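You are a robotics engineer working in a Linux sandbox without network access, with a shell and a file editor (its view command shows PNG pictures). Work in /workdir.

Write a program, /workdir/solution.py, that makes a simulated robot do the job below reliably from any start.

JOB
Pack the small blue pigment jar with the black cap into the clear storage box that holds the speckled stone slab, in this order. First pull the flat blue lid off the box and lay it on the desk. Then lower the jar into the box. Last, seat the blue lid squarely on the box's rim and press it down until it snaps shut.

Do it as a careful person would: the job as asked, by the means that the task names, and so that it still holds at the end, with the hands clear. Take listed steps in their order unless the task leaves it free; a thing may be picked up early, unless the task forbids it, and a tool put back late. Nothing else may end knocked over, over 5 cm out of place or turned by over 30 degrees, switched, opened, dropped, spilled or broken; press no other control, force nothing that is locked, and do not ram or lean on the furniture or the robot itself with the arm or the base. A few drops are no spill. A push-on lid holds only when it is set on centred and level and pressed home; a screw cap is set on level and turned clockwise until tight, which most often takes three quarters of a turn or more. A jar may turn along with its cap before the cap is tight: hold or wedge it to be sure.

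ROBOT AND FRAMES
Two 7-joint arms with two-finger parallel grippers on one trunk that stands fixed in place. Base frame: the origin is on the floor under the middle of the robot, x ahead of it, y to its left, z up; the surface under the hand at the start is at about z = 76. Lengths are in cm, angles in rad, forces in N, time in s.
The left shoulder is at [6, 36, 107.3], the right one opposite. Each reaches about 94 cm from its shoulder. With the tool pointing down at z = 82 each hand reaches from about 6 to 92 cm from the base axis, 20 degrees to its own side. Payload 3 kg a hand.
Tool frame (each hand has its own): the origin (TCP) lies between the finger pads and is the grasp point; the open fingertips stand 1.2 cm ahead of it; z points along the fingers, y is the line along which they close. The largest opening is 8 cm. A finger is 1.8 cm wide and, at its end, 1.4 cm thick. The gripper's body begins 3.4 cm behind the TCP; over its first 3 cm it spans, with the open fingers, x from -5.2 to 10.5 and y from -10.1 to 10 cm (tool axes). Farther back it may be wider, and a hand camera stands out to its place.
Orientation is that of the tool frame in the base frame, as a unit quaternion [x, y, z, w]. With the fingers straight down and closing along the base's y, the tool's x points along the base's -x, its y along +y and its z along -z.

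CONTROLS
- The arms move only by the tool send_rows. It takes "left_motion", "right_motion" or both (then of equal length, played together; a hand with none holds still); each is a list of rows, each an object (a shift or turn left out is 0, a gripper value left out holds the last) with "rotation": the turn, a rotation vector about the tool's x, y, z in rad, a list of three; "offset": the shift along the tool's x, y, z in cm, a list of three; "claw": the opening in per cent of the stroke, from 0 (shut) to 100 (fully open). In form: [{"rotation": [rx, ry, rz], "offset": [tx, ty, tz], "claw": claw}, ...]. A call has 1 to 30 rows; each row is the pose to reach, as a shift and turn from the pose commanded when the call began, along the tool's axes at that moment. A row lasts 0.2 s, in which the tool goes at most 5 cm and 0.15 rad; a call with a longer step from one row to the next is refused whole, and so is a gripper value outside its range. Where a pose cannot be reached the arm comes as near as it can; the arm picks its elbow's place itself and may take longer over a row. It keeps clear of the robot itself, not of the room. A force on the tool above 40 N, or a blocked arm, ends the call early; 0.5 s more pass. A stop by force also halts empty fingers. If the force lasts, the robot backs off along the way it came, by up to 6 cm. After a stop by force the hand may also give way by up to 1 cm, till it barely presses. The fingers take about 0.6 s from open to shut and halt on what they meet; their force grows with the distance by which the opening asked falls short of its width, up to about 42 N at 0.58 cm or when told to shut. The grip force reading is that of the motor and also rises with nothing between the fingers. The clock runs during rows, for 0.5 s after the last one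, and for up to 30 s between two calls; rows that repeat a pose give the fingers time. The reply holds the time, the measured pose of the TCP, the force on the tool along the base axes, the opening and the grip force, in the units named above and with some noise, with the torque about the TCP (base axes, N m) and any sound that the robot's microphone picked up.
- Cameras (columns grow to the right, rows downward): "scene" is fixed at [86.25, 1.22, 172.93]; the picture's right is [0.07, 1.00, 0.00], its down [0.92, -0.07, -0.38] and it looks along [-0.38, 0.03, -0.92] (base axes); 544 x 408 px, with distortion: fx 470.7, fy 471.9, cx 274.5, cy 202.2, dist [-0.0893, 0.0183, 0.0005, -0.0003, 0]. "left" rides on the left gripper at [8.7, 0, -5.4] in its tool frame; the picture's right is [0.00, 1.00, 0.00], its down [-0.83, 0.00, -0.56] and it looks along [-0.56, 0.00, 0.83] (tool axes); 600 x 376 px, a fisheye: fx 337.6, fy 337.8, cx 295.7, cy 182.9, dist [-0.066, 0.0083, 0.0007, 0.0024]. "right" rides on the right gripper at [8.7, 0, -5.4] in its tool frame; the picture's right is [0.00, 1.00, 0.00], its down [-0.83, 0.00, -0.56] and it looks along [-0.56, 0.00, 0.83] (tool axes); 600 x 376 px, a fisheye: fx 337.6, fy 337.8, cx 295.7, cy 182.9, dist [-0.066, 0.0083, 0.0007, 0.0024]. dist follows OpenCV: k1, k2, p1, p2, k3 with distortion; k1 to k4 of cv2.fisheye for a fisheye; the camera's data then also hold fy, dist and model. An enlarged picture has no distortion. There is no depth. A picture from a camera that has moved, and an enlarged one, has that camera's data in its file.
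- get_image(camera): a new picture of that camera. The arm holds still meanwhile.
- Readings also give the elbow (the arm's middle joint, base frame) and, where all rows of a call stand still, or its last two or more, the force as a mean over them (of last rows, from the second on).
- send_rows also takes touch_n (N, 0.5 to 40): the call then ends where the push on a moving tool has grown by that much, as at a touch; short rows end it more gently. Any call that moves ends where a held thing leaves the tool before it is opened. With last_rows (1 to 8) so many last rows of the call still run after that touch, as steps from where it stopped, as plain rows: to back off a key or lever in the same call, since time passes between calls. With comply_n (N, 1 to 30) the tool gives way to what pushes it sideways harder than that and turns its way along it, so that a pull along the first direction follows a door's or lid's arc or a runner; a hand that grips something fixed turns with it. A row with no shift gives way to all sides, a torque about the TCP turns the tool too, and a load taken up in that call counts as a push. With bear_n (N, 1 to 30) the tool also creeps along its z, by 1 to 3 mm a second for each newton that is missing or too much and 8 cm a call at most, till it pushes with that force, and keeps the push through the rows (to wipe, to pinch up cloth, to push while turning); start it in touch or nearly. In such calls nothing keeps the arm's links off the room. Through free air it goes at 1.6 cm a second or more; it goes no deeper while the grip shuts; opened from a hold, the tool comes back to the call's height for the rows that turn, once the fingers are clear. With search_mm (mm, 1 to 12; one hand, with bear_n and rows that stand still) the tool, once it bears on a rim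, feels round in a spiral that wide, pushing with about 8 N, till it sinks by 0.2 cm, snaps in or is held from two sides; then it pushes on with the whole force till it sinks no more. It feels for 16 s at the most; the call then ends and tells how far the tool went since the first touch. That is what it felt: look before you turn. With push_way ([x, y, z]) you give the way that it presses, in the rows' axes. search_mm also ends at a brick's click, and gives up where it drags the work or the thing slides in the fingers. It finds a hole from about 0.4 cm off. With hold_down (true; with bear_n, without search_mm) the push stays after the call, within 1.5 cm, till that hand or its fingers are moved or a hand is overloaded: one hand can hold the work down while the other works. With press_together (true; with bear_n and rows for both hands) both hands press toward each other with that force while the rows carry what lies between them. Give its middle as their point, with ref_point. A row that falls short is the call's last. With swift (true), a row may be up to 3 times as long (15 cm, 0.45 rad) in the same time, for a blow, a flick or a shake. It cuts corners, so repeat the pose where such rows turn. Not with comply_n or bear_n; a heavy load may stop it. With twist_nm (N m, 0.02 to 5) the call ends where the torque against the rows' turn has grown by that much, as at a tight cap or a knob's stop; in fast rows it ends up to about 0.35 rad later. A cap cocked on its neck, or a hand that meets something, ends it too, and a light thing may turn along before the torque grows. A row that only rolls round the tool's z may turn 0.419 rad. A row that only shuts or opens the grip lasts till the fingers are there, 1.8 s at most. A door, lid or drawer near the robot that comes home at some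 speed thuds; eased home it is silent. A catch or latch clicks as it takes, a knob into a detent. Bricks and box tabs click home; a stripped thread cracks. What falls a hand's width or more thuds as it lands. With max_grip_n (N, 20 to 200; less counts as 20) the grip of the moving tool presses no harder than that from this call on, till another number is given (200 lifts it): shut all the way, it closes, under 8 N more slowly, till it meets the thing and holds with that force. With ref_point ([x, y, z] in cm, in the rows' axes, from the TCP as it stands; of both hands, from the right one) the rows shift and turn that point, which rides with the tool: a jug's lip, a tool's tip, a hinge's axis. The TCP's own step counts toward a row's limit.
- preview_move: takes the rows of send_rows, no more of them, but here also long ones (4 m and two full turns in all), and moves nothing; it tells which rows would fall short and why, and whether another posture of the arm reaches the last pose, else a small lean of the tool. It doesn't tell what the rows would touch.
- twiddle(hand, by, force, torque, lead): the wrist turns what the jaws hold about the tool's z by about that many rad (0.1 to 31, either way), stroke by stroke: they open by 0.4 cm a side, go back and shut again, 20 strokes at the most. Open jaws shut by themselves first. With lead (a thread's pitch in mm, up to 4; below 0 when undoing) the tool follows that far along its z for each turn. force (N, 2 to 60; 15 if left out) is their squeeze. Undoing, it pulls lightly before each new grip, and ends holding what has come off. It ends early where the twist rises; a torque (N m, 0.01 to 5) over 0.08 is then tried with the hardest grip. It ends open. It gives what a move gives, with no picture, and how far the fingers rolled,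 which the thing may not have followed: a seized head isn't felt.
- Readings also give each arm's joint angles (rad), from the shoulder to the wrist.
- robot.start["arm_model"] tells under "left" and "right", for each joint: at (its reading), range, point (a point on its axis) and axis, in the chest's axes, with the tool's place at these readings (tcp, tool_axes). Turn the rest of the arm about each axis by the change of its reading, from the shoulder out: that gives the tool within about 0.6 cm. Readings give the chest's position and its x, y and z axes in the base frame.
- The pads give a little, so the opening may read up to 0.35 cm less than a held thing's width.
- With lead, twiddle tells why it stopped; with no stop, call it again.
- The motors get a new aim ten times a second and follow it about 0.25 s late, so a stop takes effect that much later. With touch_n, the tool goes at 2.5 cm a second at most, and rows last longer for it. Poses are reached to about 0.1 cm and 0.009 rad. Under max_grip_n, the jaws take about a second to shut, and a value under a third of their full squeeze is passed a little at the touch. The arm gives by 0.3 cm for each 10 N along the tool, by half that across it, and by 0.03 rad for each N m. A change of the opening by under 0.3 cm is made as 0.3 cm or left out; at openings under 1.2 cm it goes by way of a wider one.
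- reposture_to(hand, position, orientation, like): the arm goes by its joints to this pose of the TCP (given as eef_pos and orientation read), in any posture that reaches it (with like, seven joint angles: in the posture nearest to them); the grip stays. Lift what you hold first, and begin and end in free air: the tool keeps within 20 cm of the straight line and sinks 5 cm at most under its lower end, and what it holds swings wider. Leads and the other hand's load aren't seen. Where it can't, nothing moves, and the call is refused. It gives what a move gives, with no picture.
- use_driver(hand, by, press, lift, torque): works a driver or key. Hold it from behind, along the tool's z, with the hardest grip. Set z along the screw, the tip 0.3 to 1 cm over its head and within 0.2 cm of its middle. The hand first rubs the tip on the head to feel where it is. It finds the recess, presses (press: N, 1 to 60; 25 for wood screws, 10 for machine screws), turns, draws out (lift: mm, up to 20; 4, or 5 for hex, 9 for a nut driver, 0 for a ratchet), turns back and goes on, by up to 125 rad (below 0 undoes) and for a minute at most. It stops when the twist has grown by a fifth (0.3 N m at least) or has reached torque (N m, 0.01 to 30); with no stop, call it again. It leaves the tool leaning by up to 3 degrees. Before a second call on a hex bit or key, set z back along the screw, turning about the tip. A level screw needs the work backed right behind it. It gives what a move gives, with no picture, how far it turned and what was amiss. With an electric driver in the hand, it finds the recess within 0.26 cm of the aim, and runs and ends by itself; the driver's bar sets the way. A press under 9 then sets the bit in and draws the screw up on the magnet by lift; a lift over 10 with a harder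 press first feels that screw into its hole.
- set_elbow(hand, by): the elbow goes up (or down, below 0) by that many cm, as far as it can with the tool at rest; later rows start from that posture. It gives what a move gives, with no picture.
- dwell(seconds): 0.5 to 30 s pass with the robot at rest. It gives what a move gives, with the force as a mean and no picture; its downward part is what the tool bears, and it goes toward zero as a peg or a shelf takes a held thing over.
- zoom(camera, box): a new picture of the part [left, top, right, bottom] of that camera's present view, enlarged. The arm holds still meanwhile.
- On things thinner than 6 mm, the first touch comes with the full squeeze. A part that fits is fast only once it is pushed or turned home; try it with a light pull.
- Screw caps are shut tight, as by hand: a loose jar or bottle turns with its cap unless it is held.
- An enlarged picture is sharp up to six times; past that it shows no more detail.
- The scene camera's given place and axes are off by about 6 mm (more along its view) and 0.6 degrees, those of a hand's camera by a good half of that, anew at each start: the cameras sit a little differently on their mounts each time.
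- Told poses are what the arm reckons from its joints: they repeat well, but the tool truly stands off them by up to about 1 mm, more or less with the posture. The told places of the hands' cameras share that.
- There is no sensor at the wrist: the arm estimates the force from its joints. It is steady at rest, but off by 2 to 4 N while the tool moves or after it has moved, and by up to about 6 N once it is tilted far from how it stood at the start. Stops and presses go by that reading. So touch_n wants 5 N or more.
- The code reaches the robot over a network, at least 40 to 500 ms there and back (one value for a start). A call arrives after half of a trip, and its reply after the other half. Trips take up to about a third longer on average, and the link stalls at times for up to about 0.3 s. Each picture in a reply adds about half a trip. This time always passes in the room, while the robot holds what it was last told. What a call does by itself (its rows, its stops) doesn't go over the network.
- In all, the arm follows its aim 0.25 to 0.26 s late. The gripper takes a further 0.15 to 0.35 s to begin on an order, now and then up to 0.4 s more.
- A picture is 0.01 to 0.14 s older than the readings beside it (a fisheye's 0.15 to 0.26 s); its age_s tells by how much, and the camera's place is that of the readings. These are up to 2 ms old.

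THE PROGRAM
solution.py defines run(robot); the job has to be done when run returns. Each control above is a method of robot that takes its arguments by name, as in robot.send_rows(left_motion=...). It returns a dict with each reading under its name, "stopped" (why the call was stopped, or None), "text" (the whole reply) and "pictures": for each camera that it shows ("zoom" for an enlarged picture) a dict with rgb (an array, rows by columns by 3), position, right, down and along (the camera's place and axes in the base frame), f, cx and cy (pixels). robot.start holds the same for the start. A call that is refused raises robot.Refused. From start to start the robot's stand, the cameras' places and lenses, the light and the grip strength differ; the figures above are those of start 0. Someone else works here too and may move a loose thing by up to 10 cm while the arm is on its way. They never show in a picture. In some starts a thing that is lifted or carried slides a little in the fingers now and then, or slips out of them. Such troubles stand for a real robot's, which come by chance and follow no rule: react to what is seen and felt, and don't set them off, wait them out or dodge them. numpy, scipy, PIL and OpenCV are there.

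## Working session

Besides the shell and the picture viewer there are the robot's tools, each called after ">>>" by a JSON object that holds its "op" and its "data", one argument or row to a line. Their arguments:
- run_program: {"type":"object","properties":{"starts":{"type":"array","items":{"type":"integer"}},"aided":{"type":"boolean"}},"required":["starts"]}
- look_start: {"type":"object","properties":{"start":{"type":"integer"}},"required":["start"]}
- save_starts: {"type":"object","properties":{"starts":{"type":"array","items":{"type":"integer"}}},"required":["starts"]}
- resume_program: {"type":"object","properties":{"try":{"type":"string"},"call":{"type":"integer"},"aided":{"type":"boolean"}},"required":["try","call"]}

Start 0 reads:
clock: 0.0
left_eef_pos: [54.97, 29.56, 118.94]
left_orientation: [0.001, 1.0, 0.0, 0.0]
left_ft_force: [0.0, 0.0, 0.0]
left_moment: [0.0, 0.0, 0.0]
left_finger_gap: 7.99
left_gripper_force: 0.0
left_joint angles: [0.047, -0.216, 0.075, 2.005, 0.016, 1.353, 0.115]
left_elbow: [7.2, 35.3, 139.91]
right_eef_pos: [53.75, -25.67, 110.37]
right_orientation: [0.0, 1.0, 0.0, 0.0]
right_ft_force: [0.0, 0.0, 0.0]
right_moment: [0.0, 0.0, 0.0]
right_finger_gap: 7.99
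right_gripper_force: 0.0
right_joint angles: [0.117, -0.201, 0.091, 2.21, 0.019, 1.133, 0.197]
right_elbow: [7.62, -35.11, 139.89]
chest position: [-0.0, -0.01, 107.31]
chest axes: [[1.0, -0.0002, 0.0], [0.0002, 1.0, 0.0], [0.0, 0.0, 1.0]]
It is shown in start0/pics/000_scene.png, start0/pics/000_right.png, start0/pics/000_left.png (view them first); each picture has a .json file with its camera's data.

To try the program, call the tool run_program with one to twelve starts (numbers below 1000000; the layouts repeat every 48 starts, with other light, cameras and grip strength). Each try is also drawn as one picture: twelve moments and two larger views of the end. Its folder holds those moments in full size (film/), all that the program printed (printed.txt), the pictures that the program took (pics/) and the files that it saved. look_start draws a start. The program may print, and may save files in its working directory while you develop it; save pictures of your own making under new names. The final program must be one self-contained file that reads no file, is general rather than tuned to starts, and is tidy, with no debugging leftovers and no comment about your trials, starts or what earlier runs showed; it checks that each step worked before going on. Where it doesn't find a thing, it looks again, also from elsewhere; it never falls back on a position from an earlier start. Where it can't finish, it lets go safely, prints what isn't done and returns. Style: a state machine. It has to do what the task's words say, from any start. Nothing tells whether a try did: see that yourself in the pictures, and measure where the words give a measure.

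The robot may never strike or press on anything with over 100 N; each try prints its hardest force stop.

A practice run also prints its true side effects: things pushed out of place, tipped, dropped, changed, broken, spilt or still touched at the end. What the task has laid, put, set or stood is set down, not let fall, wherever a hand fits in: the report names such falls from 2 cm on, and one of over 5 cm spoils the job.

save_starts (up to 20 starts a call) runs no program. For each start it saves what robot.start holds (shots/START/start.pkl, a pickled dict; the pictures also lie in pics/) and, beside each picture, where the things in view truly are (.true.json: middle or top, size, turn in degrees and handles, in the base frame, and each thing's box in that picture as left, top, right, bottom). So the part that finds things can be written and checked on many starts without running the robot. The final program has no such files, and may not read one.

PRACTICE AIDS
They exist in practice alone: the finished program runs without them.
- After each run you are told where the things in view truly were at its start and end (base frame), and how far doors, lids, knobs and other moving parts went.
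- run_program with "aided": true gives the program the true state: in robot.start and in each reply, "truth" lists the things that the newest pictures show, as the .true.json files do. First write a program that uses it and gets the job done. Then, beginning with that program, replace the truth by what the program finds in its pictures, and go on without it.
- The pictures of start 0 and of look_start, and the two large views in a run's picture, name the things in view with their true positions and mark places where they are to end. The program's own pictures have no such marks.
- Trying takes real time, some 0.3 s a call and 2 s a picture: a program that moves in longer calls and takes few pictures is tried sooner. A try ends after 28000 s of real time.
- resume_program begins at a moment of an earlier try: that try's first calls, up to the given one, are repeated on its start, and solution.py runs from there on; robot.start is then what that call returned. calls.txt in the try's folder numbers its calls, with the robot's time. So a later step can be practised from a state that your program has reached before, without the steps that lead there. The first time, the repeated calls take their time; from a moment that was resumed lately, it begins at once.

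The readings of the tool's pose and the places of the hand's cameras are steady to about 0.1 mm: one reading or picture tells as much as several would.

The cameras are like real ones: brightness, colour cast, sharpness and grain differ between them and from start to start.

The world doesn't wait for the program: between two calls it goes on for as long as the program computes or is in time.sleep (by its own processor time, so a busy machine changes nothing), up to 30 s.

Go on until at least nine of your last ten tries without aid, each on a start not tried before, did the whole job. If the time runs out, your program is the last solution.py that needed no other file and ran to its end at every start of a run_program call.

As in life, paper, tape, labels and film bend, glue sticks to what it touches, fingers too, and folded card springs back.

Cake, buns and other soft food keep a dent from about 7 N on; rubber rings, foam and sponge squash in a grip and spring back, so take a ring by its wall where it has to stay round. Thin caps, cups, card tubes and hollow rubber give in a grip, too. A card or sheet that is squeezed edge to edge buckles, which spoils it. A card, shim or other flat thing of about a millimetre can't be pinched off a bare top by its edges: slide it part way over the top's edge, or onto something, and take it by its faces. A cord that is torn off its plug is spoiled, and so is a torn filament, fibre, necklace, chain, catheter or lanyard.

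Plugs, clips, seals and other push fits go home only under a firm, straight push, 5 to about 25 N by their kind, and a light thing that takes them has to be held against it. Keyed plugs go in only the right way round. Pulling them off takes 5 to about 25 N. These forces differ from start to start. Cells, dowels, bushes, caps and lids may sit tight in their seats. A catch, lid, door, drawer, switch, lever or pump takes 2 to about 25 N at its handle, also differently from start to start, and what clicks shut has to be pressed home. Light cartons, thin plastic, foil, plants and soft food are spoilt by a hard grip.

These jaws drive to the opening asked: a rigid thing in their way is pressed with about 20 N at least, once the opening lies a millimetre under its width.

```bash
cd /workdir; ls -laR . | head -50; cat start0/pics/*.json
```

```text
.:
total 16
drwxr-xr-x  4 agent agent 4096 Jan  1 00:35 .
drwxr-xr-x 22 root  root  4096 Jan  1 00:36 ..
drwxr-xr-x  2 agent agent 4096 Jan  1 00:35 pics
drwxr-xr-x  3 agent agent 4096 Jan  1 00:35 start0

./pics:
total 8
drwxr-xr-x 2 agent agent 4096 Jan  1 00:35 .
drwxr-xr-x 4 agent agent 4096 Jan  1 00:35 ..

./start0:
total 12
drwxr-xr-x 3 agent agent 4096 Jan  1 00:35 .
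drwxr-xr-x 4 agent agent 4096 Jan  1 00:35 ..
drwxr-xr-x 2 agent agent 4096 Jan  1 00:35 pics

./start0/pics:
total 868
drwxr-xr-x 2 agent agent   4096 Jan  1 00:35 .
drwxr-xr-x 3 agent agent   4096 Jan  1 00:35 ..
-rw-r--r-- 1 agent agent    266 Jan  1  1970 000_left.json
-rw-r--r-- 1 agent agent 324566 Jan  1  1970 000_left.png
-rw-r--r-- 1 agent agent    268 Jan  1  1970 000_right.json
-rw-r--r-- 1 agent agent 287187 Jan  1  1970 000_right.png
-rw-r--r-- 1 agent agent    273 Jan  1  1970 000_scene.json
-rw-r--r-- 1 agent agent 247823 Jan  1  1970 000_scene.png
{"position": [46.32, 29.55, 124.27], "right": [0.0021, 1.0, 0.0005], "down": [0.827, -0.002, 0.5621], "along": [0.5621, -0.0008, -0.827], "f": 337.6, "cx": 295.7, "cy": 182.9, "fy": 337.8, "dist": [-0.066, 0.0083, 0.0007, 0.0024], "model": "fisheye", "age_s": 0.199}{"position": [45.04, -25.67, 115.6], "right": [0.0005, 1.0, -0.0005], "down": [0.827, -0.0002, 0.5622], "along": [0.5622, -0.0007, -0.827], "f": 337.6, "cx": 295.7, "cy": 182.9, "fy": 337.8, "dist": [-0.066, 0.0083, 0.0007, 0.0024], "model": "fisheye", "age_s": 0.164}{"position": [86.25, 1.22, 172.93], "right": [0.0722, 0.9974, 0.0], "down": [0.9215, -0.0667, -0.3826], "along": [-0.3816, 0.0276, -0.9239], "f": 470.7, "cx": 274.5, "cy": 202.2, "fy": 471.9, "dist": [-0.0893, 0.0183, 0.0005, -0.0003, 0], "model": "radial", "age_s": 0.017}
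```

View /workdir/start0/pics/000_scene.png

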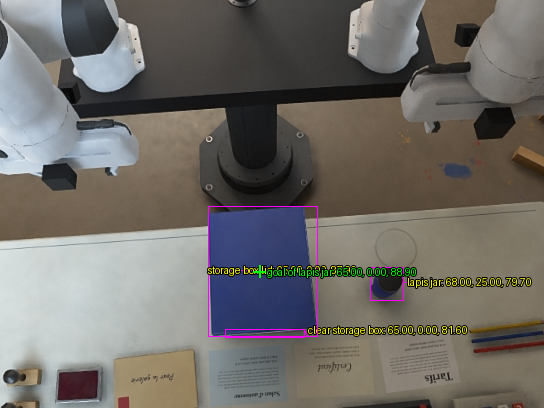

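View /workdir/start0/pics/000_right.png

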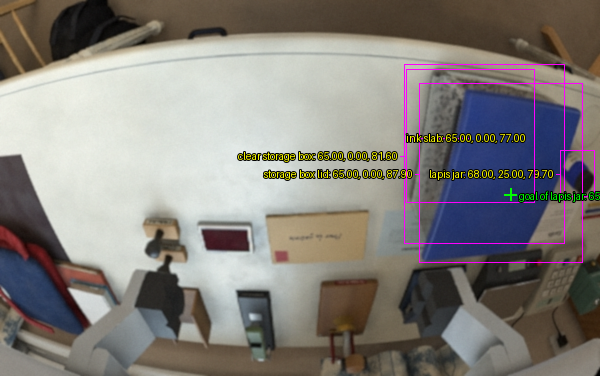

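View /workdir/start0/pics/000_left.png

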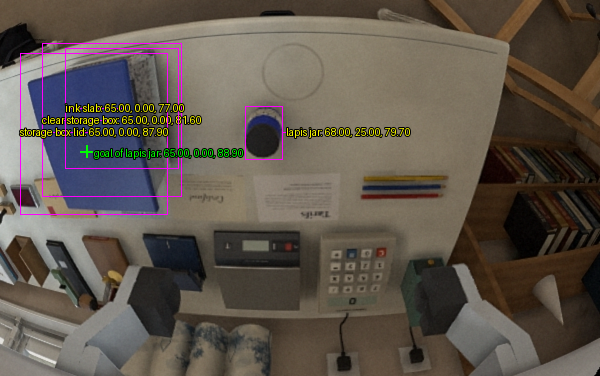

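>>> {"op": "save_starts", "data": {
  "starts": [0,1,2,3,4,5,6,7,8,9,10,11,12,13,14,15,16,17,18,19]
}}

```text
shots/0: start.pkl, pics/000_scene.true.json, pics/000_right.true.json, pics/000_left.true.json
shots/1: start.pkl, pics/000_scene.true.json, pics/000_right.true.json, pics/000_left.true.json
shots/2: start.pkl, pics/000_scene.true.json, pics/000_right.true.json, pics/000_left.true.json
shots/3: start.pkl, pics/000_scene.true.json, pics/000_right.true.json, pics/000_left.true.json
shots/4: start.pkl, pics/000_scene.true.json, pics/000_right.true.json, pics/000_left.true.json
shots/5: start.pkl, pics/000_scene.true.json, pics/000_right.true.json, pics/000_left.true.json
shots/6: start.pkl, pics/000_scene.true.json, pics/000_right.true.json, pics/000_left.true.json
shots/7: start.pkl, pics/000_scene.true.json, pics/000_right.true.json, pics/000_left.true.json
shots/8: start.pkl, pics/000_scene.true.json, pics/000_right.true.json, pics/000_left.true.json
shots/9: start.pkl, pics/000_scene.true.json, pics/000_right.true.json, pics/000_left.true.json
shots/10: start.pkl, pics/000_scene.true.json, pics/000_right.true.json, pics/000_left.true.json
shots/11: start.pkl, pics/000_scene.true.json, pics/000_right.true.json, pics/000_left.true.json
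shots/12: start.pkl, pics/000_scene.true.json, pics/000_right.true.json, pics/000_left.true.json
shots/13: start.pkl, pics/000_scene.true.json, pics/000_right.true.json, pics/000_left.true.json
shots/14: start.pkl, pics/000_scene.true.json, pics/000_right.true.json, pics/000_left.true.json
shots/15: start.pkl, pics/000_scene.true.json, pics/000_right.true.json, pics/000_left.true.json
shots/16: start.pkl, pics/000_scene.true.json, pics/000_right.true.json, pics/000_left.true.json
shots/17: start.pkl, pics/000_scene.true.json, pics/000_right.true.json, pics/000_left.true.json
shots/18: start.pkl, pics/000_scene.true.json, pics/000_right.true.json, pics/000_left.true.json
shots/19: start.pkl, pics/000_scene.true.json, pics/000_right.true.json, pics/000_left.true.json
```

```bash
cd /workdir; ls shots shots/0 shots/0/pics; cat shots/0/pics/*true.json; nproc; python -c "import cv2,scipy,numpy;print(cv2.__version__,scipy.__version__,numpy.__version__)"; python --version
```

```text
shots:
0
1
10
11
12
13
14
15
16
17
18
19
2
3
4
5
6
7
8
9

shots/0:
pics
start.pkl

shots/0/pics:
000_left.json
000_left.png
000_left.true.json
000_right.json
000_right.png
000_right.true.json
000_scene.json
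000_scene.png
000_scene.true.json
{"time_s": 0.0, "things": [{"name": "clear storage box", "centre": [65.0, 0.0, 81.6], "size": [17.5, 22.0, 11.2], "yaw": -90.0, "tilt": 0, "foot_top_z": [76.0, 87.2], "box": [42, 43, 181, 196]}, {"name": "lapis jar", "centre": [68.0, 25.0, 79.7], "size": [5.2, 5.2, 7.5], "yaw": -90.0, "tilt": 0, "foot_top_z": [76.0, 83.5], "box": [245, 106, 282, 159]}, {"name": "storage box lid", "centre": [65.0, 0.0, 87.9], "size": [18.6, 23.1, 1.4], "yaw": -90.0, "tilt": 0, "foot_top_z": [87.2, 88.6], "box": [20, 53, 167, 214]}, {"name": "ink slab", "centre": [65.0, 0.0, 77.0], "size": [20.0, 16.0, 1.2], "yaw": 0.0, "tilt": 0, "foot_top_z": [76.4, 77.6], "box": [65, 48, 178, 168]}]}{"time_s": 0.0, "things": [{"name": "clear storage box", "centre": [65.0, 0.0, 81.6], "size": [17.5, 22.0, 11.2], "yaw": -90.0, "tilt": 0, "foot_top_z": [76.0, 87.2], "box": [404, 64, 564, 243]}, {"name": "lapis jar", "centre": [68.0, 25.0, 79.7], "size": [5.2, 5.2, 7.5], "yaw": -90.0, "tilt": 0, "foot_top_z": [76.0, 83.5], "box": [560, 150, 594, 196]}, {"name": "storage box lid", "centre": [65.0, 0.0, 87.9], "size": [18.6, 23.1, 1.4], "yaw": -90.0, "tilt": 0, "foot_top_z": [87.2, 88.6], "box": [419, 83, 582, 262]}, {"name": "ink slab", "centre": [65.0, 0.0, 77.0], "size": [20.0, 16.0, 1.2], "yaw": 0.0, "tilt": 0, "foot_top_z": [76.4, 77.6], "box": [406, 69, 534, 202]}]}{"time_s": 0.0, "things": [{"name": "clear storage box", "centre": [65.0, 0.0, 81.6], "size": [17.5, 22.0, 11.2], "yaw": -90.0, "tilt": 0, "foot_top_z": [76.0, 87.2], "box": [225, 329, 304, 337]}, {"name": "lapis jar", "centre": [68.0, 25.0, 79.7], "size": [5.2, 5.2, 7.5], "yaw": -90.0, "tilt": 0, "foot_top_z": [76.0, 83.5], "box": [370, 267, 403, 300]}, {"name": "storage box lid", "centre": [65.0, 0.0, 87.9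], "size": [18.6, 23.1, 1.4], "yaw": -90.0, "tilt": 0, "foot_top_z": [87.2, 88.6], "box": [208, 206, 317, 336]}, {"name": "ink slab", "centre": [65.0, 0.0, 77.0], "size": [20.0, 16.0, 1.2], "yaw": 0.0, "tilt": 0, "foot_top_z": [76.4, 77.6]}]}2
4.12.0 1.16.1 2.3.5
Python 3.13.15
```

>>> {"op": "save_starts", "data": {
  "starts": [20,21,22,23,24,25,26,27,28,29,30,31,32,33,34,35]
}}

```text
shots/20: start.pkl, pics/000_scene.true.json, pics/000_right.true.json, pics/000_left.true.json
shots/21: start.pkl, pics/000_scene.true.json, pics/000_right.true.json, pics/000_left.true.json
shots/22: start.pkl, pics/000_scene.true.json, pics/000_right.true.json, pics/000_left.true.json
shots/23: start.pkl, pics/000_scene.true.json, pics/000_right.true.json, pics/000_left.true.json
shots/24: start.pkl, pics/000_scene.true.json, pics/000_right.true.json, pics/000_left.true.json
shots/25: start.pkl, pics/000_scene.true.json, pics/000_right.true.json, pics/000_left.true.json
shots/26: start.pkl, pics/000_scene.true.json, pics/000_right.true.json, pics/000_left.true.json
shots/27: start.pkl, pics/000_scene.true.json, pics/000_right.true.json, pics/000_left.true.json
shots/28: start.pkl, pics/000_scene.true.json, pics/000_right.true.json, pics/000_left.true.json
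shots/29: start.pkl, pics/000_scene.true.json, pics/000_right.true.json, pics/000_left.true.json
shots/30: start.pkl, pics/000_scene.true.json, pics/000_right.true.json, pics/000_left.true.json
shots/31: start.pkl, pics/000_scene.true.json, pics/000_right.true.json, pics/000_left.true.json
shots/32: start.pkl, pics/000_scene.true.json, pics/000_right.true.json, pics/000_left.true.json
shots/33: start.pkl, pics/000_scene.true.json, pics/000_right.true.json, pics/000_left.true.json
shots/34: start.pkl, pics/000_scene.true.json, pics/000_right.true.json, pics/000_left.true.json
shots/35: start.pkl, pics/000_scene.true.json, pics/000_right.true.json, pics/000_left.true.json
```

```bash
cd /workdir; cat > summ.py <<'E'
import json,glob,pickle,os,sys
import numpy as np
for s in sorted(int(x) for x in os.listdir('shots')):
    T={}
    for c in ['scene','left','right']:
        for t in json.load(open(f'shots/{s}/pics/000_{c}.true.json'))['things']: T[t['name']]=t
    st=pickle.load(open(f'shots/{s}/start.pkl','rb'))
    print(s, ' | '.join(f"{n[:9]} {t['centre']} {t['size']} {t['yaw']}" for n,t in T.items() if n!='ink slab'), np.round(st['left_eef_pos'],0), np.round(st['right_eef_pos'],0))
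st=pickle.load(open(f'shots/0/start.pkl','rb'))
for k,v in st.items():
    if k=='pictures':
        for c,p in v.items(): print(c,{a:(b.shape if a=='rgb' else b) for a,b in p.items()})
    else: print(k,repr(v))
E
python summ.py
```

```text
0 clear sto [65.0, 0.0, 81.6] [17.5, 22.0, 11.2] -90.0 | lapis jar [68.0, 25.0, 79.7] [5.2, 5.2, 7.5] -90.0 | storage b [65.0, 0.0, 87.9] [18.6, 23.1, 1.4] -90.0 [ 55.  30. 119.] [ 54. -26. 110.]
1 clear sto [60.0, 0.0, 81.6] [17.5, 22.0, 11.2] -90.0 | lapis jar [63.0, 25.0, 79.7] [5.2, 5.2, 7.5] -90.0 | storage b [60.0, 0.0, 87.9] [18.6, 23.1, 1.4] -90.0 | padded en [78.4, -22.0, 76.4] [16.0, 11.0, 0.9] -87.0 [ 47.  27. 116.] [ 50. -20. 109.]
2 clear sto [55.0, 5.0, 81.6] [17.5, 22.0, 11.2] -90.0 | lapis jar [58.0, 30.0, 79.7] [5.2, 5.2, 7.5] -90.0 | storage b [55.0, 5.0, 87.9] [18.6, 23.1, 1.4] -90.0 | padded en [73.4, -17.0, 76.4] [16.0, 11.0, 0.9] -87.0 [ 46.  29. 114.] [ 50. -15. 112.]
3 clear sto [65.0, 5.0, 81.6] [17.5, 22.0, 11.2] -90.0 | lapis jar [68.0, 30.0, 79.7] [5.2, 5.2, 7.5] -90.0 | storage b [65.0, 5.0, 87.9] [18.6, 23.1, 1.4] -90.0 [ 46.  28. 119.] [ 48. -17. 110.]Traceback (most recent call last):
  File "/workdir/summ.py", line 8, in <module>
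    print(s, ' | '.join(f"{n[:9]} {t['centre']} {t['size']} {t['yaw']}" for n,t in T.items() if n!='ink slab'), np.round(st['left_eef_pos'],0), np.round(st['right_eef_pos'],0))
             ~~~~~~~~~~^^^^^^^^^^^^^^^^^^^^^^^^^^^^^^^^^^^^^^^^^^^^^^^^^^^^^^^^^^^^^^^^^^^^^^^^^^^^^^^^^^^^^^^
  File "/workdir/summ.py", line 8, in <genexpr>
    print(s, ' | '.join(f"{n[:9]} {t['centre']} {t['size']} {t['yaw']}" for n,t in T.items() if n!='ink slab'), np.round(st['left_eef_pos'],0), np.round(st['right_eef_pos'],0))
                                                 ~^^^^^^^^
KeyError: 'size'
```

>>> {"op": "save_starts", "data": {
  "starts": [36,37,38,39,40,41,42,43,44,45,46,47]
}}

```text
shots/36: start.pkl, pics/000_scene.true.json, pics/000_right.true.json, pics/000_left.true.json
shots/37: start.pkl, pics/000_scene.true.json, pics/000_right.true.json, pics/000_left.true.json
shots/38: start.pkl, pics/000_scene.true.json, pics/000_right.true.json, pics/000_left.true.json
shots/39: start.pkl, pics/000_scene.true.json, pics/000_right.true.json, pics/000_left.true.json
shots/40: start.pkl, pics/000_scene.true.json, pics/000_right.true.json, pics/000_left.true.json
shots/41: start.pkl, pics/000_scene.true.json, pics/000_right.true.json, pics/000_left.true.json
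shots/42: start.pkl, pics/000_scene.true.json, pics/000_right.true.json, pics/000_left.true.json
shots/43: start.pkl, pics/000_scene.true.json, pics/000_right.true.json, pics/000_left.true.json
shots/44: start.pkl, pics/000_scene.true.json, pics/000_right.true.json, pics/000_left.true.json
shots/45: start.pkl, pics/000_scene.true.json, pics/000_right.true.json, pics/000_left.true.json
shots/46: start.pkl, pics/000_scene.true.json, pics/000_right.true.json, pics/000_left.true.json
shots/47: start.pkl, pics/000_scene.true.json, pics/000_right.true.json, pics/000_left.true.json
```

```bash
cd /workdir; sed -i "s/{t\['size'\]} {t\['yaw'\]}/{t.get('size')} {t.get('yaw')}/" summ.py; python summ.py | cut -c1-1500
```

```text
0 clear sto [65.0, 0.0, 81.6] [17.5, 22.0, 11.2] -90.0 | lapis jar [68.0, 25.0, 79.7] [5.2, 5.2, 7.5] -90.0 | storage b [65.0, 0.0, 87.9] [18.6, 23.1, 1.4] -90.0 [ 55.  30. 119.] [ 54. -26. 110.]
1 clear sto [60.0, 0.0, 81.6] [17.5, 22.0, 11.2] -90.0 | lapis jar [63.0, 25.0, 79.7] [5.2, 5.2, 7.5] -90.0 | storage b [60.0, 0.0, 87.9] [18.6, 23.1, 1.4] -90.0 | padded en [78.4, -22.0, 76.4] [16.0, 11.0, 0.9] -87.0 [ 47.  27. 116.] [ 50. -20. 109.]
2 clear sto [55.0, 5.0, 81.6] [17.5, 22.0, 11.2] -90.0 | lapis jar [58.0, 30.0, 79.7] [5.2, 5.2, 7.5] -90.0 | storage b [55.0, 5.0, 87.9] [18.6, 23.1, 1.4] -90.0 | padded en [73.4, -17.0, 76.4] [16.0, 11.0, 0.9] -87.0 [ 46.  29. 114.] [ 50. -15. 112.]
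3 clear sto [65.0, 5.0, 81.6] [17.5, 22.0, 11.2] -90.0 | lapis jar [68.0, 30.0, 79.7] [5.2, 5.2, 7.5] -90.0 | storage b [65.0, 5.0, 87.9] [18.6, 23.1, 1.4] -90.0 [ 46.  28. 119.] [ 48. -17. 110.]
4 clear sto [60.0, 5.0, 81.6] [17.5, 22.0, 11.2] -90.0 | lapis jar [63.0, 30.0, 79.7] [5.2, 5.2, 7.5] -90.0 | storage b [60.0, 5.0, 87.9] [18.6, 23.1, 1.4] -90.0 | padded en [78.4, -17.0, 76.4] [16.0, 11.0, 0.9] -87.0 | leaflet [78.2, 1.0, 76.0] None None | seal embo [99.0, -10.5, 88.5] None None | ink pad [78.0, -32.0, 76.7] [9.0, 6.4, 1.4] -90.0 [ 58.  34. 117.] [ 65. -12. 110.]
5 clear sto [65.0, 0.0, 81.6] [17.5, 22.0, 11.2] -90.0 | lapis jar [68.0, 25.0, 79.7] [5.2, 5.2, 7.5] -90.0 | storage b [65.0, 0.0, 87.9] [18.6, 23.1, 1.4] -90.0 [ 48.  20. 116.] [ 50. -20. 115.]
6 clear sto [60.0, 0.0, 81.6] [17.5, 22.0, 11.2] -90.0 | lapis jar [63.0, 25.0, 79.7] [5.2, 5.2, 7.5] -90.0 | storage b [60.0, 0.0, 87.9] [18.6, 23.1, 1.4] -90.0 [ 52.  27. 119.] [ 55. -15. 117.]
7 clear sto [55.0, 5.0, 81.6] [17.5, 22.0, 11.2] -90.0 | lapis jar [58.0, 30.0, 79.7] [5.2, 5.2, 7.5] -90.0 | storage b [55.0, 5.0, 87.9] [18.6, 23.1, 1.4] -90.0 | padded en [73.4, -17.0, 76.4] [16.0, 11.0, 0.9] -87.0 | price lis [73.2, 35.0, 76.0] None None | ink pad [73.0, -32.0, 76.7] [9.0, 6.4, 1.4] -90.0 | blunt pen [72.5, 54.8, 76.4] [0.8, 16.6, 0.7] 0.0 | letter sc [82.1, 33.3, 79.3] None None | adder plu [84.0, 42.5, 79.5] None None | adder equ [84.0, 45.5, 79.5] None None | adder zer [84.0, 48.5, 79.5] None None | rubber st [71.0, -43.0, 79.7] [6.2, 3.0, 7.4] -90.0 | leaflet [73.2, 1.0, 76.0] None None [ 57.  38. 109.] [ 57. -19. 109.]
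8 clear sto [65.0, 5.0, 81.6] [17.5, 22.0, 11.2] -90.0 | lapis jar [68.0, 30.0, 79.7] [5.2, 5.2, 7.5] -90.0 | storage b [65.0, 5.0, 87.9] [18.6, 23.1, 1.4] -90.0 | padded en [83.4, -17.0, 76.4] [16.0, 11.0, 0.9] -87.0 [ 59.  28. 117.] [ 60. -14. 112.]
9 clear sto [60.0, 5.0, 81.6] [17.5, 22.0, 11.2] -90.0 | lapis jar [63.0, 30.0, 79.7] [5.2, 5.2, 7.5] -90.0 | storage b [60.0, 5.0, 87.9] [18.6, 23.1, 1.4] -90.0 [ 44.  27. 112.] [ 51. -13. 112.]
10 clear sto [65.0, 0.0, 81.6] [17.5, 22.0, 11.2] -90.0 | lapis jar [68.0, 25.0, 79.7] [5.2, 5.2, 7.5] -90.0 | storage b [65.0, 0.0, 87.9] [18.6, 23.1, 1.4] -90.0 | padded en [83.4, -22.0, 76.4] [16.0, 11.0, 0.9] -87.0 | ink pad [83.0, -37.0, 76.7] [9.0, 6.4, 1.4] -90.0 | rubber st [81.0, -48.0, 79.7] [6.2, 3.0, 7.4] -90.0 | leaflet [83.2, -4.0, 76.0] None None [ 59.  32. 118.] [ 63. -23. 110.]
11 clear sto [60.0, 0.0, 81.6] [17.5, 22.0, 11.2] -90.0 | lapis jar [63.0, 25.0, 79.7] [5.2, 5.2, 7.5] -90.0 | storage b [60.0, 0.0, 87.9] [18.6, 23.1, 1.4] -90.0 | price lis [78.2, 30.0, 76.0] None None | certifica [78.2, 13.0, 76.0] [15.0, 10.5, 0.1] -92.0 | letter sc [87.1, 28.3, 79.3] None None | blunt pen [77.5, 49.8, 76.4] [0.8, 16.6, 0.7] 0.0 | tare key [87.3, 16.5, 78.9] None None | adder plu [88.9, 37.5, 79.5] None None [ 58.  27. 110.] [ 54. -23. 117.]
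12 clear sto [55.0, 5.0, 81.6] [17.5, 22.0, 11.2] -90.0 | lapis jar [58.0, 30.0, 79.7] [5.2, 5.2, 7.5] -90.0 | storage b [55.0, 5.0, 87.9] [18.6, 23.1, 1.4] -90.0 | seal embo [94.0, -10.5, 88.5] None None | padded en [73.4, -17.0, 76.4] [16.0, 11.0, 0.9] -87.0 | leaflet [73.2, 1.0, 76.0] None None [ 49.  25. 114.] [ 64. -10. 116.]
13 clear sto [65.0, 5.0, 81.6] [17.5, 22.0, 11.2] -90.0 | lapis jar [68.0, 30.0, 79.7] [5.2, 5.2, 7.5] -90.0 | storage b [65.0, 5.0, 87.9] [18.6, 23.1, 1.4] -90.0 | price lis [83.2, 35.0, 76.0] None None [ 57.  33. 111.] [ 49. -18. 111.]
14 clear sto [60.0, 5.0, 81.6] [17.5, 22.0, 11.2] -90.0 | lapis jar [63.0, 30.0, 79.7] [5.2, 5.2, 7.5] -90.0 | storage b [60.0, 5.0, 87.9] [18.6, 23.1, 1.4] -90.0 [ 51.  33. 117.] [ 56. -21. 116.]
15 clear sto [65.0, 0.0, 81.6] [17.5, 22.0, 11.2] -90.0 | lapis jar [68.0, 25.0, 79.7] [5.2, 5.2, 7.5] -90.0 | storage b [65.0, 0.0, 87.9] [18.6, 23.1, 1.4] -90.0 [ 56.  31. 117.] [ 51. -14. 110.]
16 clear sto [60.0, 0.0, 81.6] [17.5, 22.0, 11.2] -90.0 | lapis jar [63.0, 25.0, 79.7] [5.2, 5.2, 7.5] -90.0 | storage b [60.0, 0.0, 87.9] [18.6, 23.1, 1.4] -90.0 | padded en [78.4, -22.0, 76.4] [16.0, 11.0, 0.9] -87.0 | leaflet [78.2, -4.0, 76.0] None None | ink pad [78.0, -37.0, 76.7] [9.0, 6.4, 1.4] -90.0 | seal embo [99.0, -15.5, 88.5] None None | price lis [78.2, 30.0, 76.0] None None [ 60.  24. 116.] [ 63. -19. 114.]
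17 clear sto [55.0, 5.0, 81.6] [17.5, 22.0, 11.2] -90.0 | lapis jar [58.0, 30.0, 79.7] [5.2, 5.2, 7.5] -90.0 | storage b [55.0, 5.0, 87.9] [18.6, 23.1, 1.4] -90.0 | padded en [73.4, -17.0, 76.4] [16.0, 11.0, 0.9] -87.0 | seal embo [94.0, -10.5, 88.5] None None | leaflet [73.2, 1.0, 76.0] None None | ink pad [73.0, -32.0, 76.7] [9.0, 6.4, 1.4] -90.0 | rubber st [77.0, -43.0, 79.7] [6.2, 3.0, 7.4] -90.0 | hole punc [89.6, 8.0, 82.6] None None | seal embo [94.0, -10.5, 80.9] [11.0, 20.0, 9.9] -90.0 [ 57.  30. 119.] [ 63. -14. 109.]
18 clear sto [65.0, 5.0, 81.6] [17.5, 22.0, 11.2] -90.0 | lapis jar [68.0, 30.0, 79.7] [5.2, 5.2, 7.5] -90.0 | storage b [65.0, 5.0, 87.9] [18.6, 23.1, 1.4] -90.0 | padded en [83.4, -17.0, 76.4] [16.0, 11.0, 0.9] -87.0 | leaflet [83.2, 1.0, 76.0] None None | ink pad [83.0, -32.0, 76.7] [9.0, 6.4, 1.4] -90.0 | seal embo [104.0, -10.5, 88.5] None None [ 60.  33. 115.] [ 65. -14. 109.]
19 clear sto [60.0, 5.0, 81.6] [17.5, 22.0, 11.2] -90.0 | lapis jar [63.0, 30.0, 79.7] [5.2, 5.2, 7.5] -90.0 | storage b [60.0, 5.0, 87.9] [18.6, 23.1, 1.4] -90.0 | padded en [78.4, -17.0, 76.4] [16.0, 11.0, 0.9] -87.0 [ 55.  35. 118.] [ 52. -15. 112.]
20 clear sto [65.0, 0.0, 81.6] [17.5, 22.0, 11.2] -90.0 | lapis jar [68.0, 25.0, 79.7] [5.2, 5.2, 7.5] -90.0 | storage b [65.0, 0.0, 87.9] [18.6, 23.1, 1.4] -90.0 [ 63.  29. 118.] [ 50. -18. 115.]
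21 clear sto [60.0, 0.0, 81.6] [17.5, 22.0, 11.2] -90.0 | lapis jar [63.0, 25.0, 79.7] [5.2, 5.2, 7.5] -90.0 | storage b [60.0, 0.0, 87.9] [18.6, 23.1, 1.4] -90.0 | padded en [78.4, -22.0, 76.4] [16.0, 11.0, 0.9] -87.0 | leaflet [78.2, -4.0, 76.0] None None | price lis [78.2, 30.0, 76.0] None None | ink pad [78.0, -37.0, 76.7] [9.0, 6.4, 1.4] -90.0 | certifica [78.2, 13.0, 76.0] [15.0, 10.5, 0.1] -92.0 [ 56.  25. 112.] [ 58. -17. 110.]
22 clear sto [55.0, 5.0, 81.6] [17.5, 22.0, 11.2] -90.0 | lapis jar [58.0, 30.0, 79.7] [5.2, 5.2, 7.5] -90.0 | padded en [73.4, -17.0, 76.4] [16.0, 11.0, 0.9] -87.0 | ink pad [73.0, -32.0, 76.7] [9.0, 6.4, 1.4] -90.0 | storage b [55.0, 5.0, 87.9] [18.6, 23.1, 1.4] -90.0 | seal embo [94.0, -10.5, 88.5] None None | rubber st [77.0, -43.0, 79.7] [6.2, 3.0, 7.4] -90.0 | leaflet [73.2, 1.0, 76.0] None None | desk stap [97.7, -29.0, 81.0] None None | seal embo [94.0, -10.5, 80.9] [11.0, 20.0, 9.9] -90.0 [ 54.  40. 119.] [ 66. -22. 109.]
23 clear sto [65.0, 5.0, 81.6] [17.5, 22.0, 11.2] -90.0 | lapis jar [68.0, 30.0, 79.7] [5.2, 5.2, 7.5] -90.0 | storage b [65.0, 5.0, 87.9] [18.6, 23.1, 1.4] -90.0 | padded en [83.4, -17.0, 76.4] [16.0, 11.0, 0.9] -87.0 | ink pad [83.0, -32.0, 76.7] [9.0, 6.4, 1.4] -90.0 [ 50.  31. 110.] [ 59. -19. 110.]
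24 clear sto [60.0, 5.0, 81.6] [17.5, 22.0, 11.2] -90.0 | lapis jar [63.0, 30.0, 79.7] [5.2, 5.2, 7.5] -90.0 | storage b [60.0, 5.0, 87.9] [18.6, 23.1, 1.4] -90.0 | padded en [78.4, -17.0, 76.4] [16.0, 11.0, 0.9] -87.0 | seal embo [99.0, -10.5, 88.5] None None [ 47.  33. 118.] [ 66. -13. 117.]
25 clear sto [60.0, 0.0, 81.6] [17.5, 22.0, 11.2] -90.0 | lapis jar [63.0, 25.0, 79.7] [5.2, 5.2, 7.5] -90.0 | storage b [60.0, 0.0, 87.9] [18.6, 23.1, 1.4] -90.0 [ 46.  24. 115.] [ 51. -20. 117.]
26 clear sto [55.0, 5.0, 81.6] [17.5, 22.0, 11.2] -90.0 | lapis jar [58.0, 30.0, 79.7] [5.2, 5.2, 7.5] -90.0 | storage b [55.0, 5.0, 87.9] [18.6, 23.1, 1.4] -90.0 [ 45.  34. 119.] [ 52. -11. 118.]
27 clear sto [65.0, 5.0, 81.6] [17.5, 22.0, 11.2] -90.0 | lapis jar [68.0, 30.0, 79.7] [5.2, 5.2, 7.5] -90.0 | storage b [65.0, 5.0, 87.9] [18.6, 23.1, 1.4] -90.0 | padded en [83.4, -17.0, 76.4] [16.0, 11.0, 0.9] -87.0 | ink pad [83.0, -32.0, 76.7] [9.0, 6.4, 1.4] -90.0 [ 58.  29. 113.] [ 59. -18. 111.]
28 clear sto [60.0, 5.0, 81.6] [17.5, 22.0, 11.2] -90.0 | lapis jar [63.0, 30.0, 79.7] [5.2, 5.2, 7.5] -90.0 | storage b [60.0, 5.0, 87.9] [18.6, 23.1, 1.4] -90.0 | price lis [78.2, 35.0, 76.0] None None | padded en [78.4, -17.0, 76.4] [16.0, 11.0, 0.9] -87.0 [ 52.  36. 111.] [ 59. -10. 116.]
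29 clear sto [55.0, 5.0, 81.6] [17.5, 22.0, 11.2] -90.0 | lapis jar [58.0, 30.0, 79.7] [5.2, 5.2, 7.5] -90.0 | storage b [55.0, 5.0, 87.9] [18.6, 23.1, 1.4] -90.0 | price lis [73.2, 35.0, 76.0] None None | letter sc [82.1, 33.3, 79.3] None None | certifica [73.2, 18.0, 76.0] [15.0, 10.5, 0.1] -92.0 | tare key [82.3, 21.5, 78.9] None None | adder plu [84.0, 42.5, 79.5] None None | adder equ [84.0, 45.5, 79.5] None None | adder min [87.0, 42.5, 80.1] None None | blunt pen [70.5, 54.8, 76.4] [0.8, 16.6, 0.7] 1.0 | adder zer [84.0, 48.5, 79.5] None None | adder thr [87.0, 45.5, 80.1] None None | padded en [73.4, -17.0, 76.4] [16.0, 11.0, 0.9] -87.0 [ 61.  30. 111.] [ 49. -16. 113.]
30 clear sto [65.0, 5.0, 81.6] [17.5, 22.0, 11.2] -90.0 | lapis jar [68.0, 30.0, 79.7] [5.2, 5.2, 7.5] -90.0 | storage b [65.0, 5.0, 87.9] [18.6, 23.1, 1.4] -90.0 | price lis [83.2, 35.0, 76.0] None None | blunt pen [80.5, 54.8, 76.4] [0.8, 16.6, 0.7] 1.0 [ 58.  36. 109.] [ 51. -12. 117.]
31 clear sto [60.0, 5.0, 81.6] [17.5, 22.0, 11.2] -90.0 | lapis jar [63.0, 30.0, 79.7] [5.2, 5.2, 7.5] -90.0 | storage b [60.0, 5.0, 87.9] [18.6, 23.1, 1.4] -90.0 | padded en [78.4, -17.0, 76.4] [16.0, 11.0, 0.9] -87.0 | ink pad [78.0, -32.0, 76.7] [9.0, 6.4, 1.4] -90.0 | certifica [78.2, 18.0, 76.0] [15.0, 10.5, 0.1] -92.0 | price lis [78.2, 35.0, 76.0] None None [ 50.  26. 109.] [ 60. -19. 114.]
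32 clear sto [55.0, 5.0, 81.6] [17.5, 22.0, 11.2] -90.0 | lapis jar [58.0, 30.0, 79.7] [5.2, 5.2, 7.5] -90.0 | storage b [55.0, 5.0, 87.9] [18.6, 23.1, 1.4] -90.0 | padded en [73.4, -17.0, 76.4] [16.0, 11.0, 0.9] -87.0 | ink pad [73.0, -32.0, 76.7] [9.0, 6.4, 1.4] -90.0 | leaflet [73.2, 1.0, 76.0] None None | seal embo [94.0, -10.5, 88.5] None None | price lis [73.2, 35.0, 76.0] None None | rubber st [71.0, -43.0, 79.7] [6.2, 3.0, 7.4] -90.0 [ 46.  34. 112.] [ 57. -16. 111.]
33 clear sto [65.0, 5.0, 81.6] [17.5, 22.0, 11.2] -90.0 | lapis jar [68.0, 30.0, 79.7] [5.2, 5.2, 7.5] -90.0 | storage b [65.0, 5.0, 87.9] [18.6, 23.1, 1.4] -90.0 | padded en [83.4, -17.0, 76.4] [16.0, 11.0, 0.9] -87.0 [ 57.  29. 118.] [ 60. -12. 114.]
34 clear sto [60.0, 5.0, 81.6] [17.5, 22.0, 11.2] -90.0 | lapis jar [63.0, 30.0, 79.7] [5.2, 5.2, 7.5] -90.0 | storage b [60.0, 5.0, 87.9] [18.6, 23.1, 1.4] -90.0 | price lis [78.2, 35.0, 76.0] None None | certifica [78.2, 18.0, 76.0] [15.0, 10.5, 0.1] -92.0 | letter sc [87.1, 33.3, 79.3] None None | blunt pen [73.5, 54.8, 76.4] [0.8, 16.6, 0.7] 1.0 | tare key [87.3, 21.5, 78.9] None None [ 56.  31. 110.] [ 53. -10. 116.]
35 clear sto [60.0, 5.0, 81.6] [17.5, 22.0, 11.2] -90.0 | lapis jar [63.0, 30.0, 79.7] [5.2, 5.2, 7.5] -90.0 | storage b [60.0, 5.0, 87.9] [18.6, 23.1, 1.4] -90.0 | padded en [78.4, -17.0, 76.4] [16.0, 11.0, 0.9] -87.0 | ink pad [78.0, -32.0, 76.7] [9.0, 6.4, 1.4] -90.0 | rubber st [76.0, -43.0, 79.7] [6.2, 3.0, 7.4] -90.0 [ 53.  26. 119.] [ 58. -21. 112.]
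36 clear sto [60.0, 5.0, 81.6] [17.5, 22.0, 11.2] -90.0 | lapis jar [63.0, 30.0, 79.7] [5.2, 5.2, 7.5] -90.0 | storage b [60.0, 5.0, 87.9] [18.6, 23.1, 1.4] -90.0 | price lis [78.2, 35.0, 76.0] None None | certifica [78.2, 18.0, 76.0] [15.0, 10.5, 0.1] -92.0 [ 59.  28. 115.] [ 49. -16. 118.]
37 clear sto [60.0, 5.0, 81.6] [17.5, 22.0, 11.2] -90.0 | lapis jar [63.0, 30.0, 79.7] [5.2, 5.2, 7.5] -90.0 | storage b [60.0, 5.0, 87.9] [18.6, 23.1, 1.4] -90.0 [ 48.  27. 109.] [ 51. -11. 117.]
38 clear sto [60.0, 5.0, 81.6] [17.5, 22.0, 11.2] -90.0 | lapis jar [63.0, 30.0, 79.7] [5.2, 5.2, 7.5] -90.0 | storage b [60.0, 5.0, 87.9] [18.6, 23.1, 1.4] -90.0 | padded en [78.4, -17.0, 76.4] [16.0, 11.0, 0.9] -87.0 | ink pad [78.0, -32.0, 76.7] [9.0, 6.4, 1.4] -90.0 | rubber st [82.0, -43.0, 79.7] [6.2, 3.0, 7.4] -90.0 | leaflet [78.2, 1.0, 76.0] None None | seal embo [99.0, -10.5, 88.5] None None [ 53.  35. 115.] [ 62. -21. 109.]
39 clear sto [60.0, 5.0, 81.6] [17.5, 22.0, 11.2] -90.0 | lapis jar [63.0, 30.0, 79.7] [5.2, 5.2, 7.5] -90.0 | storage b [60.0, 5.0, 87.9] [18.6, 23.1, 1.4] -90.0 | padded en [78.4, -17.0, 76.4] [16.0, 11.0, 0.9] -87.0 [ 51.  26. 111.] [ 59. -10. 116.]
40 clear sto [60.0, 5.0, 81.6] [17.5, 22.0, 11.2] -90.0 | lapis jar [63.0, 30.0, 79.7] [5.2, 5.2, 7.5] -90.0 | storage b [60.0, 5.0, 87.9] [18.6, 23.1, 1.4] -90.0 | padded en [78.4, -17.0, 76.4] [16.0, 11.0, 0.9] -87.0 | ink pad [78.0, -32.0, 76.7] [9.0, 6.4, 1.4] -90.0 | seal embo [99.0, -10.5, 88.5] None None | leaflet [78.2, 1.0, 76.0] None None | rubber st [76.0, -43.0, 79.7] [6.2, 3.0, 7.4] -90.0 [ 46.  32. 114.] [ 66. -16. 113.]
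41 clear sto [60.0, 5.0, 81.6] [17.5, 22.0, 11.2] -90.0 | lapis jar [63.0, 30.0, 79.7] [5.2, 5.2, 7.5] -90.0 | storage b [60.0, 5.0, 87.9] [18.6, 23.1, 1.4] -90.0 | price lis [78.2, 35.0, 76.0] None None | blunt pen [77.5, 54.8, 76.4] [0.8, 16.6, 0.7] 0.0 | letter sc [87.1, 33.3, 79.3] None None | adder plu [89.0, 42.5, 79.5] None None | adder equ [89.0, 45.5, 79.5] None None | adder zer [89.0, 48.5, 79.5] None None | certifica [78.2, 18.0, 76.0] [15.0, 10.5, 0.1] -92.0 | adder cle [89.0, 51.5, 79.5] None None [ 58.  39. 109.] [ 51.  -8. 117.]
42 clear sto [60.0, 5.0, 81.6] [17.5, 22.0, 11.2] -90.0 | lapis jar [63.0, 30.0, 79.7] [5.2, 5.2, 7.5] -90.0 | storage b [60.0, 5.0, 87.9] [18.6, 23.1, 1.4] -90.0 | padded en [78.4, -17.0, 76.4] [16.0, 11.0, 0.9] -87.0 | ink pad [78.0, -32.0, 76.7] [9.0, 6.4, 1.4] -90.0 [ 42.  30. 115.] [ 56. -21. 112.]
43 clear sto [60.0, 5.0, 81.6] [17.5, 22.0, 11.2] -90.0 | lapis jar [63.0, 30.0, 79.7] [5.2, 5.2, 7.5] -90.0 | storage b [60.0, 5.0, 87.9] [18.6, 23.1, 1.4] -90.0 | padded en [78.4, -17.0, 76.4] [16.0, 11.0, 0.9] -87.0 | leaflet [78.2, 1.0, 76.0] None None | ink pad [78.0, -32.0, 76.7] [9.0, 6.4, 1.4] -90.0 [ 51.  25. 114.] [ 57. -14. 110.]
44 clear sto [60.0, 5.0, 81.6] [17.5, 22.0, 11.2] -90.0 | lapis jar [63.0, 30.0, 79.7] [5.2, 5.2, 7.5] -90.0 | storage b [60.0, 5.0, 87.9] [18.6, 23.1, 1.4] -90.0 | certifica [78.2, 18.0, 76.0] [15.0, 10.5, 0.1] -92.0 | price lis [78.2, 35.0, 76.0] None None [ 54.  26. 108.] [ 56. -20. 116.]
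45 clear sto [60.0, 5.0, 81.6] [17.5, 22.0, 11.2] -90.0 | lapis jar [63.0, 30.0, 79.7] [5.2, 5.2, 7.5] -90.0 | storage b [60.0, 5.0, 87.9] [18.6, 23.1, 1.4] -90.0 | padded en [78.4, -17.0, 76.4] [16.0, 11.0, 0.9] -87.0 [ 48.  26. 118.] [ 60. -13. 115.]
46 clear sto [60.0, 5.0, 81.6] [17.5, 22.0, 11.2] -90.0 | lapis jar [63.0, 30.0, 79.7] [5.2, 5.2, 7.5] -90.0 | storage b [60.0, 5.0, 87.9] [18.6, 23.1, 1.4] -90.0 | padded en [78.4, -17.0, 76.4] [16.0, 11.0, 0.9] -87.0 [ 50.  27. 111.] [ 63. -17. 119.]
47 clear sto [60.0, 5.0, 81.6] [17.5, 22.0, 11.2] -90.0 | lapis jar [63.0, 30.0, 79.7] [5.2, 5.2, 7.5] -90.0 | storage b [60.0, 5.0, 87.9] [18.6, 23.1, 1.4] -90.0 | padded en [78.4, -17.0, 76.4] [16.0, 11.0, 0.9] -87.0 | price lis [78.2, 35.0, 76.0] None None | leaflet [78.2, 1.0, 76.0] None None | blunt pen [75.5, 54.8, 76.4] [0.8, 16.6, 0.7] 1.0 | letter sc [87.1, 33.3, 79.3] None None | ink pad [78.0, -32.0, 76.7] [9.0, 6.4, 1.4] -90.0 [ 55.  35. 111.] [ 56. -12. 110.]
stopped None
text 'clock: 0.0\nleft_eef_pos: [54.97, 29.56, 118.94]\nleft_orientation: [0.001, 1.0, 0.0, 0.0]\nleft_ft_force: [0.0, 0.0, 0.0]\nleft_moment: [0.0, 0.0, 0.0]\nleft_finger_gap: 7.99\nleft_gripper_force: 0.0\nleft_joint angles: [0.047, -0.216, 0.075, 2.005, 0.016, 1.353, 0.115]\nleft_elbow: [7.2, 35.3, 139.91]\nright_eef_pos: [53.75, -25.67, 110.37]\nright_orientation: [0.0, 1.0, 0.0, 0.0]\nright_ft_force: [0.0, 0.0, 0.0]\nright_moment: [0.0, 0.0, 0.0]\nright_finger_gap: 7.99\nright_gripper_force: 0.0\nright_joint angles: [0.117, -0.201, 0.091, 2.21, 0.019, 1.133, 0.197]\nright_elbow: [7.62, -35.11, 139.89]\nchest position: [-0.0, -0.01, 107.31]\nchest axes: [[1.0, -0.0002, 0.0], [0.0002, 1.0, 0.0], [0.0, 0.0, 1.0]]'
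clock 0.0
left_eef_pos [54.97, 29.56, 118.94]
left_orientation [0.001, 1.0, 0.0, 0.0]
left_ft_force [0.0, 0.0, 0.0]
left_moment [0.0, 0.0, 0.0]
left_finger_gap 7.99
left_gripper_force 0.0
left_joint angles [0.047, -0.216, 0.075, 2.005, 0.016, 1.353, 0.115]
left_elbow [7.2, 35.3, 139.91]
right_eef_pos [53.75, -25.67, 110.37]
right_orientation [0.0, 1.0, 0.0, 0.0]
right_ft_force [0.0, 0.0, 0.0]
right_moment [0.0, 0.0, 0.0]
right_finger_gap 7.99
right_gripper_force 0.0
right_joint angles [0.117, -0.201, 0.091, 2.21, 0.019, 1.133, 0.197]
right_elbow [7.62, -35.11, 139.89]
chest position [-0.0, -0.01, 107.31]
chest axes [[1.0, -0.0002, 0.0], [0.0002, 1.0, 0.0], [0.0, 0.0, 1.0]]
scene {'position': array([ 86.25,   1.22, 172.93]), 'right': array([0.0722, 0.9974, 0.    ]), 'down': array([ 0.9215, -0.0667, -0.3826]), 'along': array([-0.3816,  0.0276, -0.9239]), 'f': 470.7, 'cx': 274.5, 'cy': 202.2, 'fy': 471.9, 'dist': array([-0.0893,  0.0183,  0.0005, -0.0003,  0.    ]), 'model': 'radial', 'age_s': 0.017, 'rgb': (408, 544, 3)}
right {'position': array([ 45.04, -25.67, 115.6 ]), 'right': array([ 5.e-04,  1.e+00, -5.e-04]), 'down': array([ 8.270e-01, -2.000e-04,  5.622e-01]), 'along': array([ 5.622e-01, -7.000e-04, -8.270e-01]), 'f': 337.6, 'cx': 295.7, 'cy': 182.9, 'fy': 337.8, 'dist': array([-0.066 ,  0.0083,  0.0007,  0.0024]), 'model': 'fisheye', 'age_s': 0.164, 'rgb': (376, 600, 3)}
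left {'position': array([ 46.32,  29.55, 124.27]), 'right': array([2.1e-03, 1.0e+00, 5.0e-04]), 'down': array([ 0.827 , -0.002 ,  0.5621]), 'along': array([ 5.621e-01, -8.000e-04, -8.270e-01]), 'f': 337.6, 'cx': 295.7, 'cy': 182.9, 'fy': 337.8, 'dist': array([-0.066 ,  0.0083,  0.0007,  0.0024]), 'model': 'fisheye', 'age_s': 0.199, 'rgb': (376, 600, 3)}
arm_model {'left': {'at': [0.0466, -0.21607, 0.07575, 2.00538, 0.01606, 1.35228, 0.11572], 'range': [[-2.86234, 2.86234], [-1.72788, 1.72788], [-2.86234, 2.86234], [0.10472, 3.03687], [-2.86234, 2.86234], [-0.57596, 3.12414], [-3.64774, 2.07694]], 'point': [[6.0, 36.0, 0.0], [6.0, 36.0, 0.0], [-0.77, 36.32, 30.87], [7.23, 35.32, 32.63], [46.22, 30.6, 32.33], [46.22, 30.6, 32.33], [54.96, 29.58, 21.63]], 'axis': [[0.0, 0.0, -1.0], [0.0467, 0.9989, 0.0], [0.2141, -0.01, -0.9768], [0.1203, 0.9926, 0.0162], [-0.9694, 0.114, 0.2173], [0.1169, 0.9932, 0.0005], [0.0006, -0.0006, 1.0]], 'slides': [False, False, False, False, False, False, False], 'tcp': [54.95, 29.58, 11.63], 'tool_axes': [[-1.0, 0.0014, 0.0006], [0.0014, 1.0, 0.0006], [-0.0006, 0.0006, -1.0]]}, 'right': {'at': [0.11746, -0.20124, 0.09076, 2.20959, 0.0199, 1.13289, 0.19792], 'range': [[-2.86234, 2.86234], [-1.72788, 1.72788], [-2.86234, 2.86234], [0.10472, 3.03687], [-2.86234, 2.86234], [-0.57596, 3.12414], [-3.64774, 2.07694]], 'point': [[6.0, -36.0, 0.0], [6.0, -36.0, 0.0], [-0.27, -36.74, 30.96], [7.63, -35.05, 32.6], [45.12, -27.37, 23.78], [45.12, -27.37, 23.78], [53.75, -25.64, 13.07]], 'axis': [[0.0, 0.0, 1.0], [-0.1172, 0.9931, 0.0], [-0.1985, -0.0234, 0.9798], [-0.2048, 0.9786, -0.0181], [0.8878, 0.178, -0.4244], [-0.1966, 0.9805, -0.0001], [-0.0003, -0.0002, -1.0]], 'slides': [False, False, False, False, False, False, False], 'tcp': [53.75, -25.64, 3.07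], 'tool_axes': [[-1.0, 0.0, 0.0003], [0.0, 1.0, -0.000
```

```bash
cd /workdir; cat > mont.py <<'E'
import sys,cv2,numpy as np,pickle
cam=sys.argv[1]; out=sys.argv[2]; ids=[int(x) for x in sys.argv[3:]]
ims=[]
for s in ids:
    im=pickle.load(open(f'shots/{s}/start.pkl','rb'))['pictures'][cam]['rgb'][:,:,::-1].copy()
    cv2.putText(im,str(s),(5,20),0,0.7,(0,255,0),2); ims.append(im)
while len(ims)%3: ims.append(ims[0]*0)
cv2.imwrite(out,np.vstack([np.hstack(ims[i:i+3]) for i in range(0,len(ims),3)]))
E
python mont.py scene pics/m1.png 0 1 2 3 4 5 6 7 8
```

```text
(no output)
```

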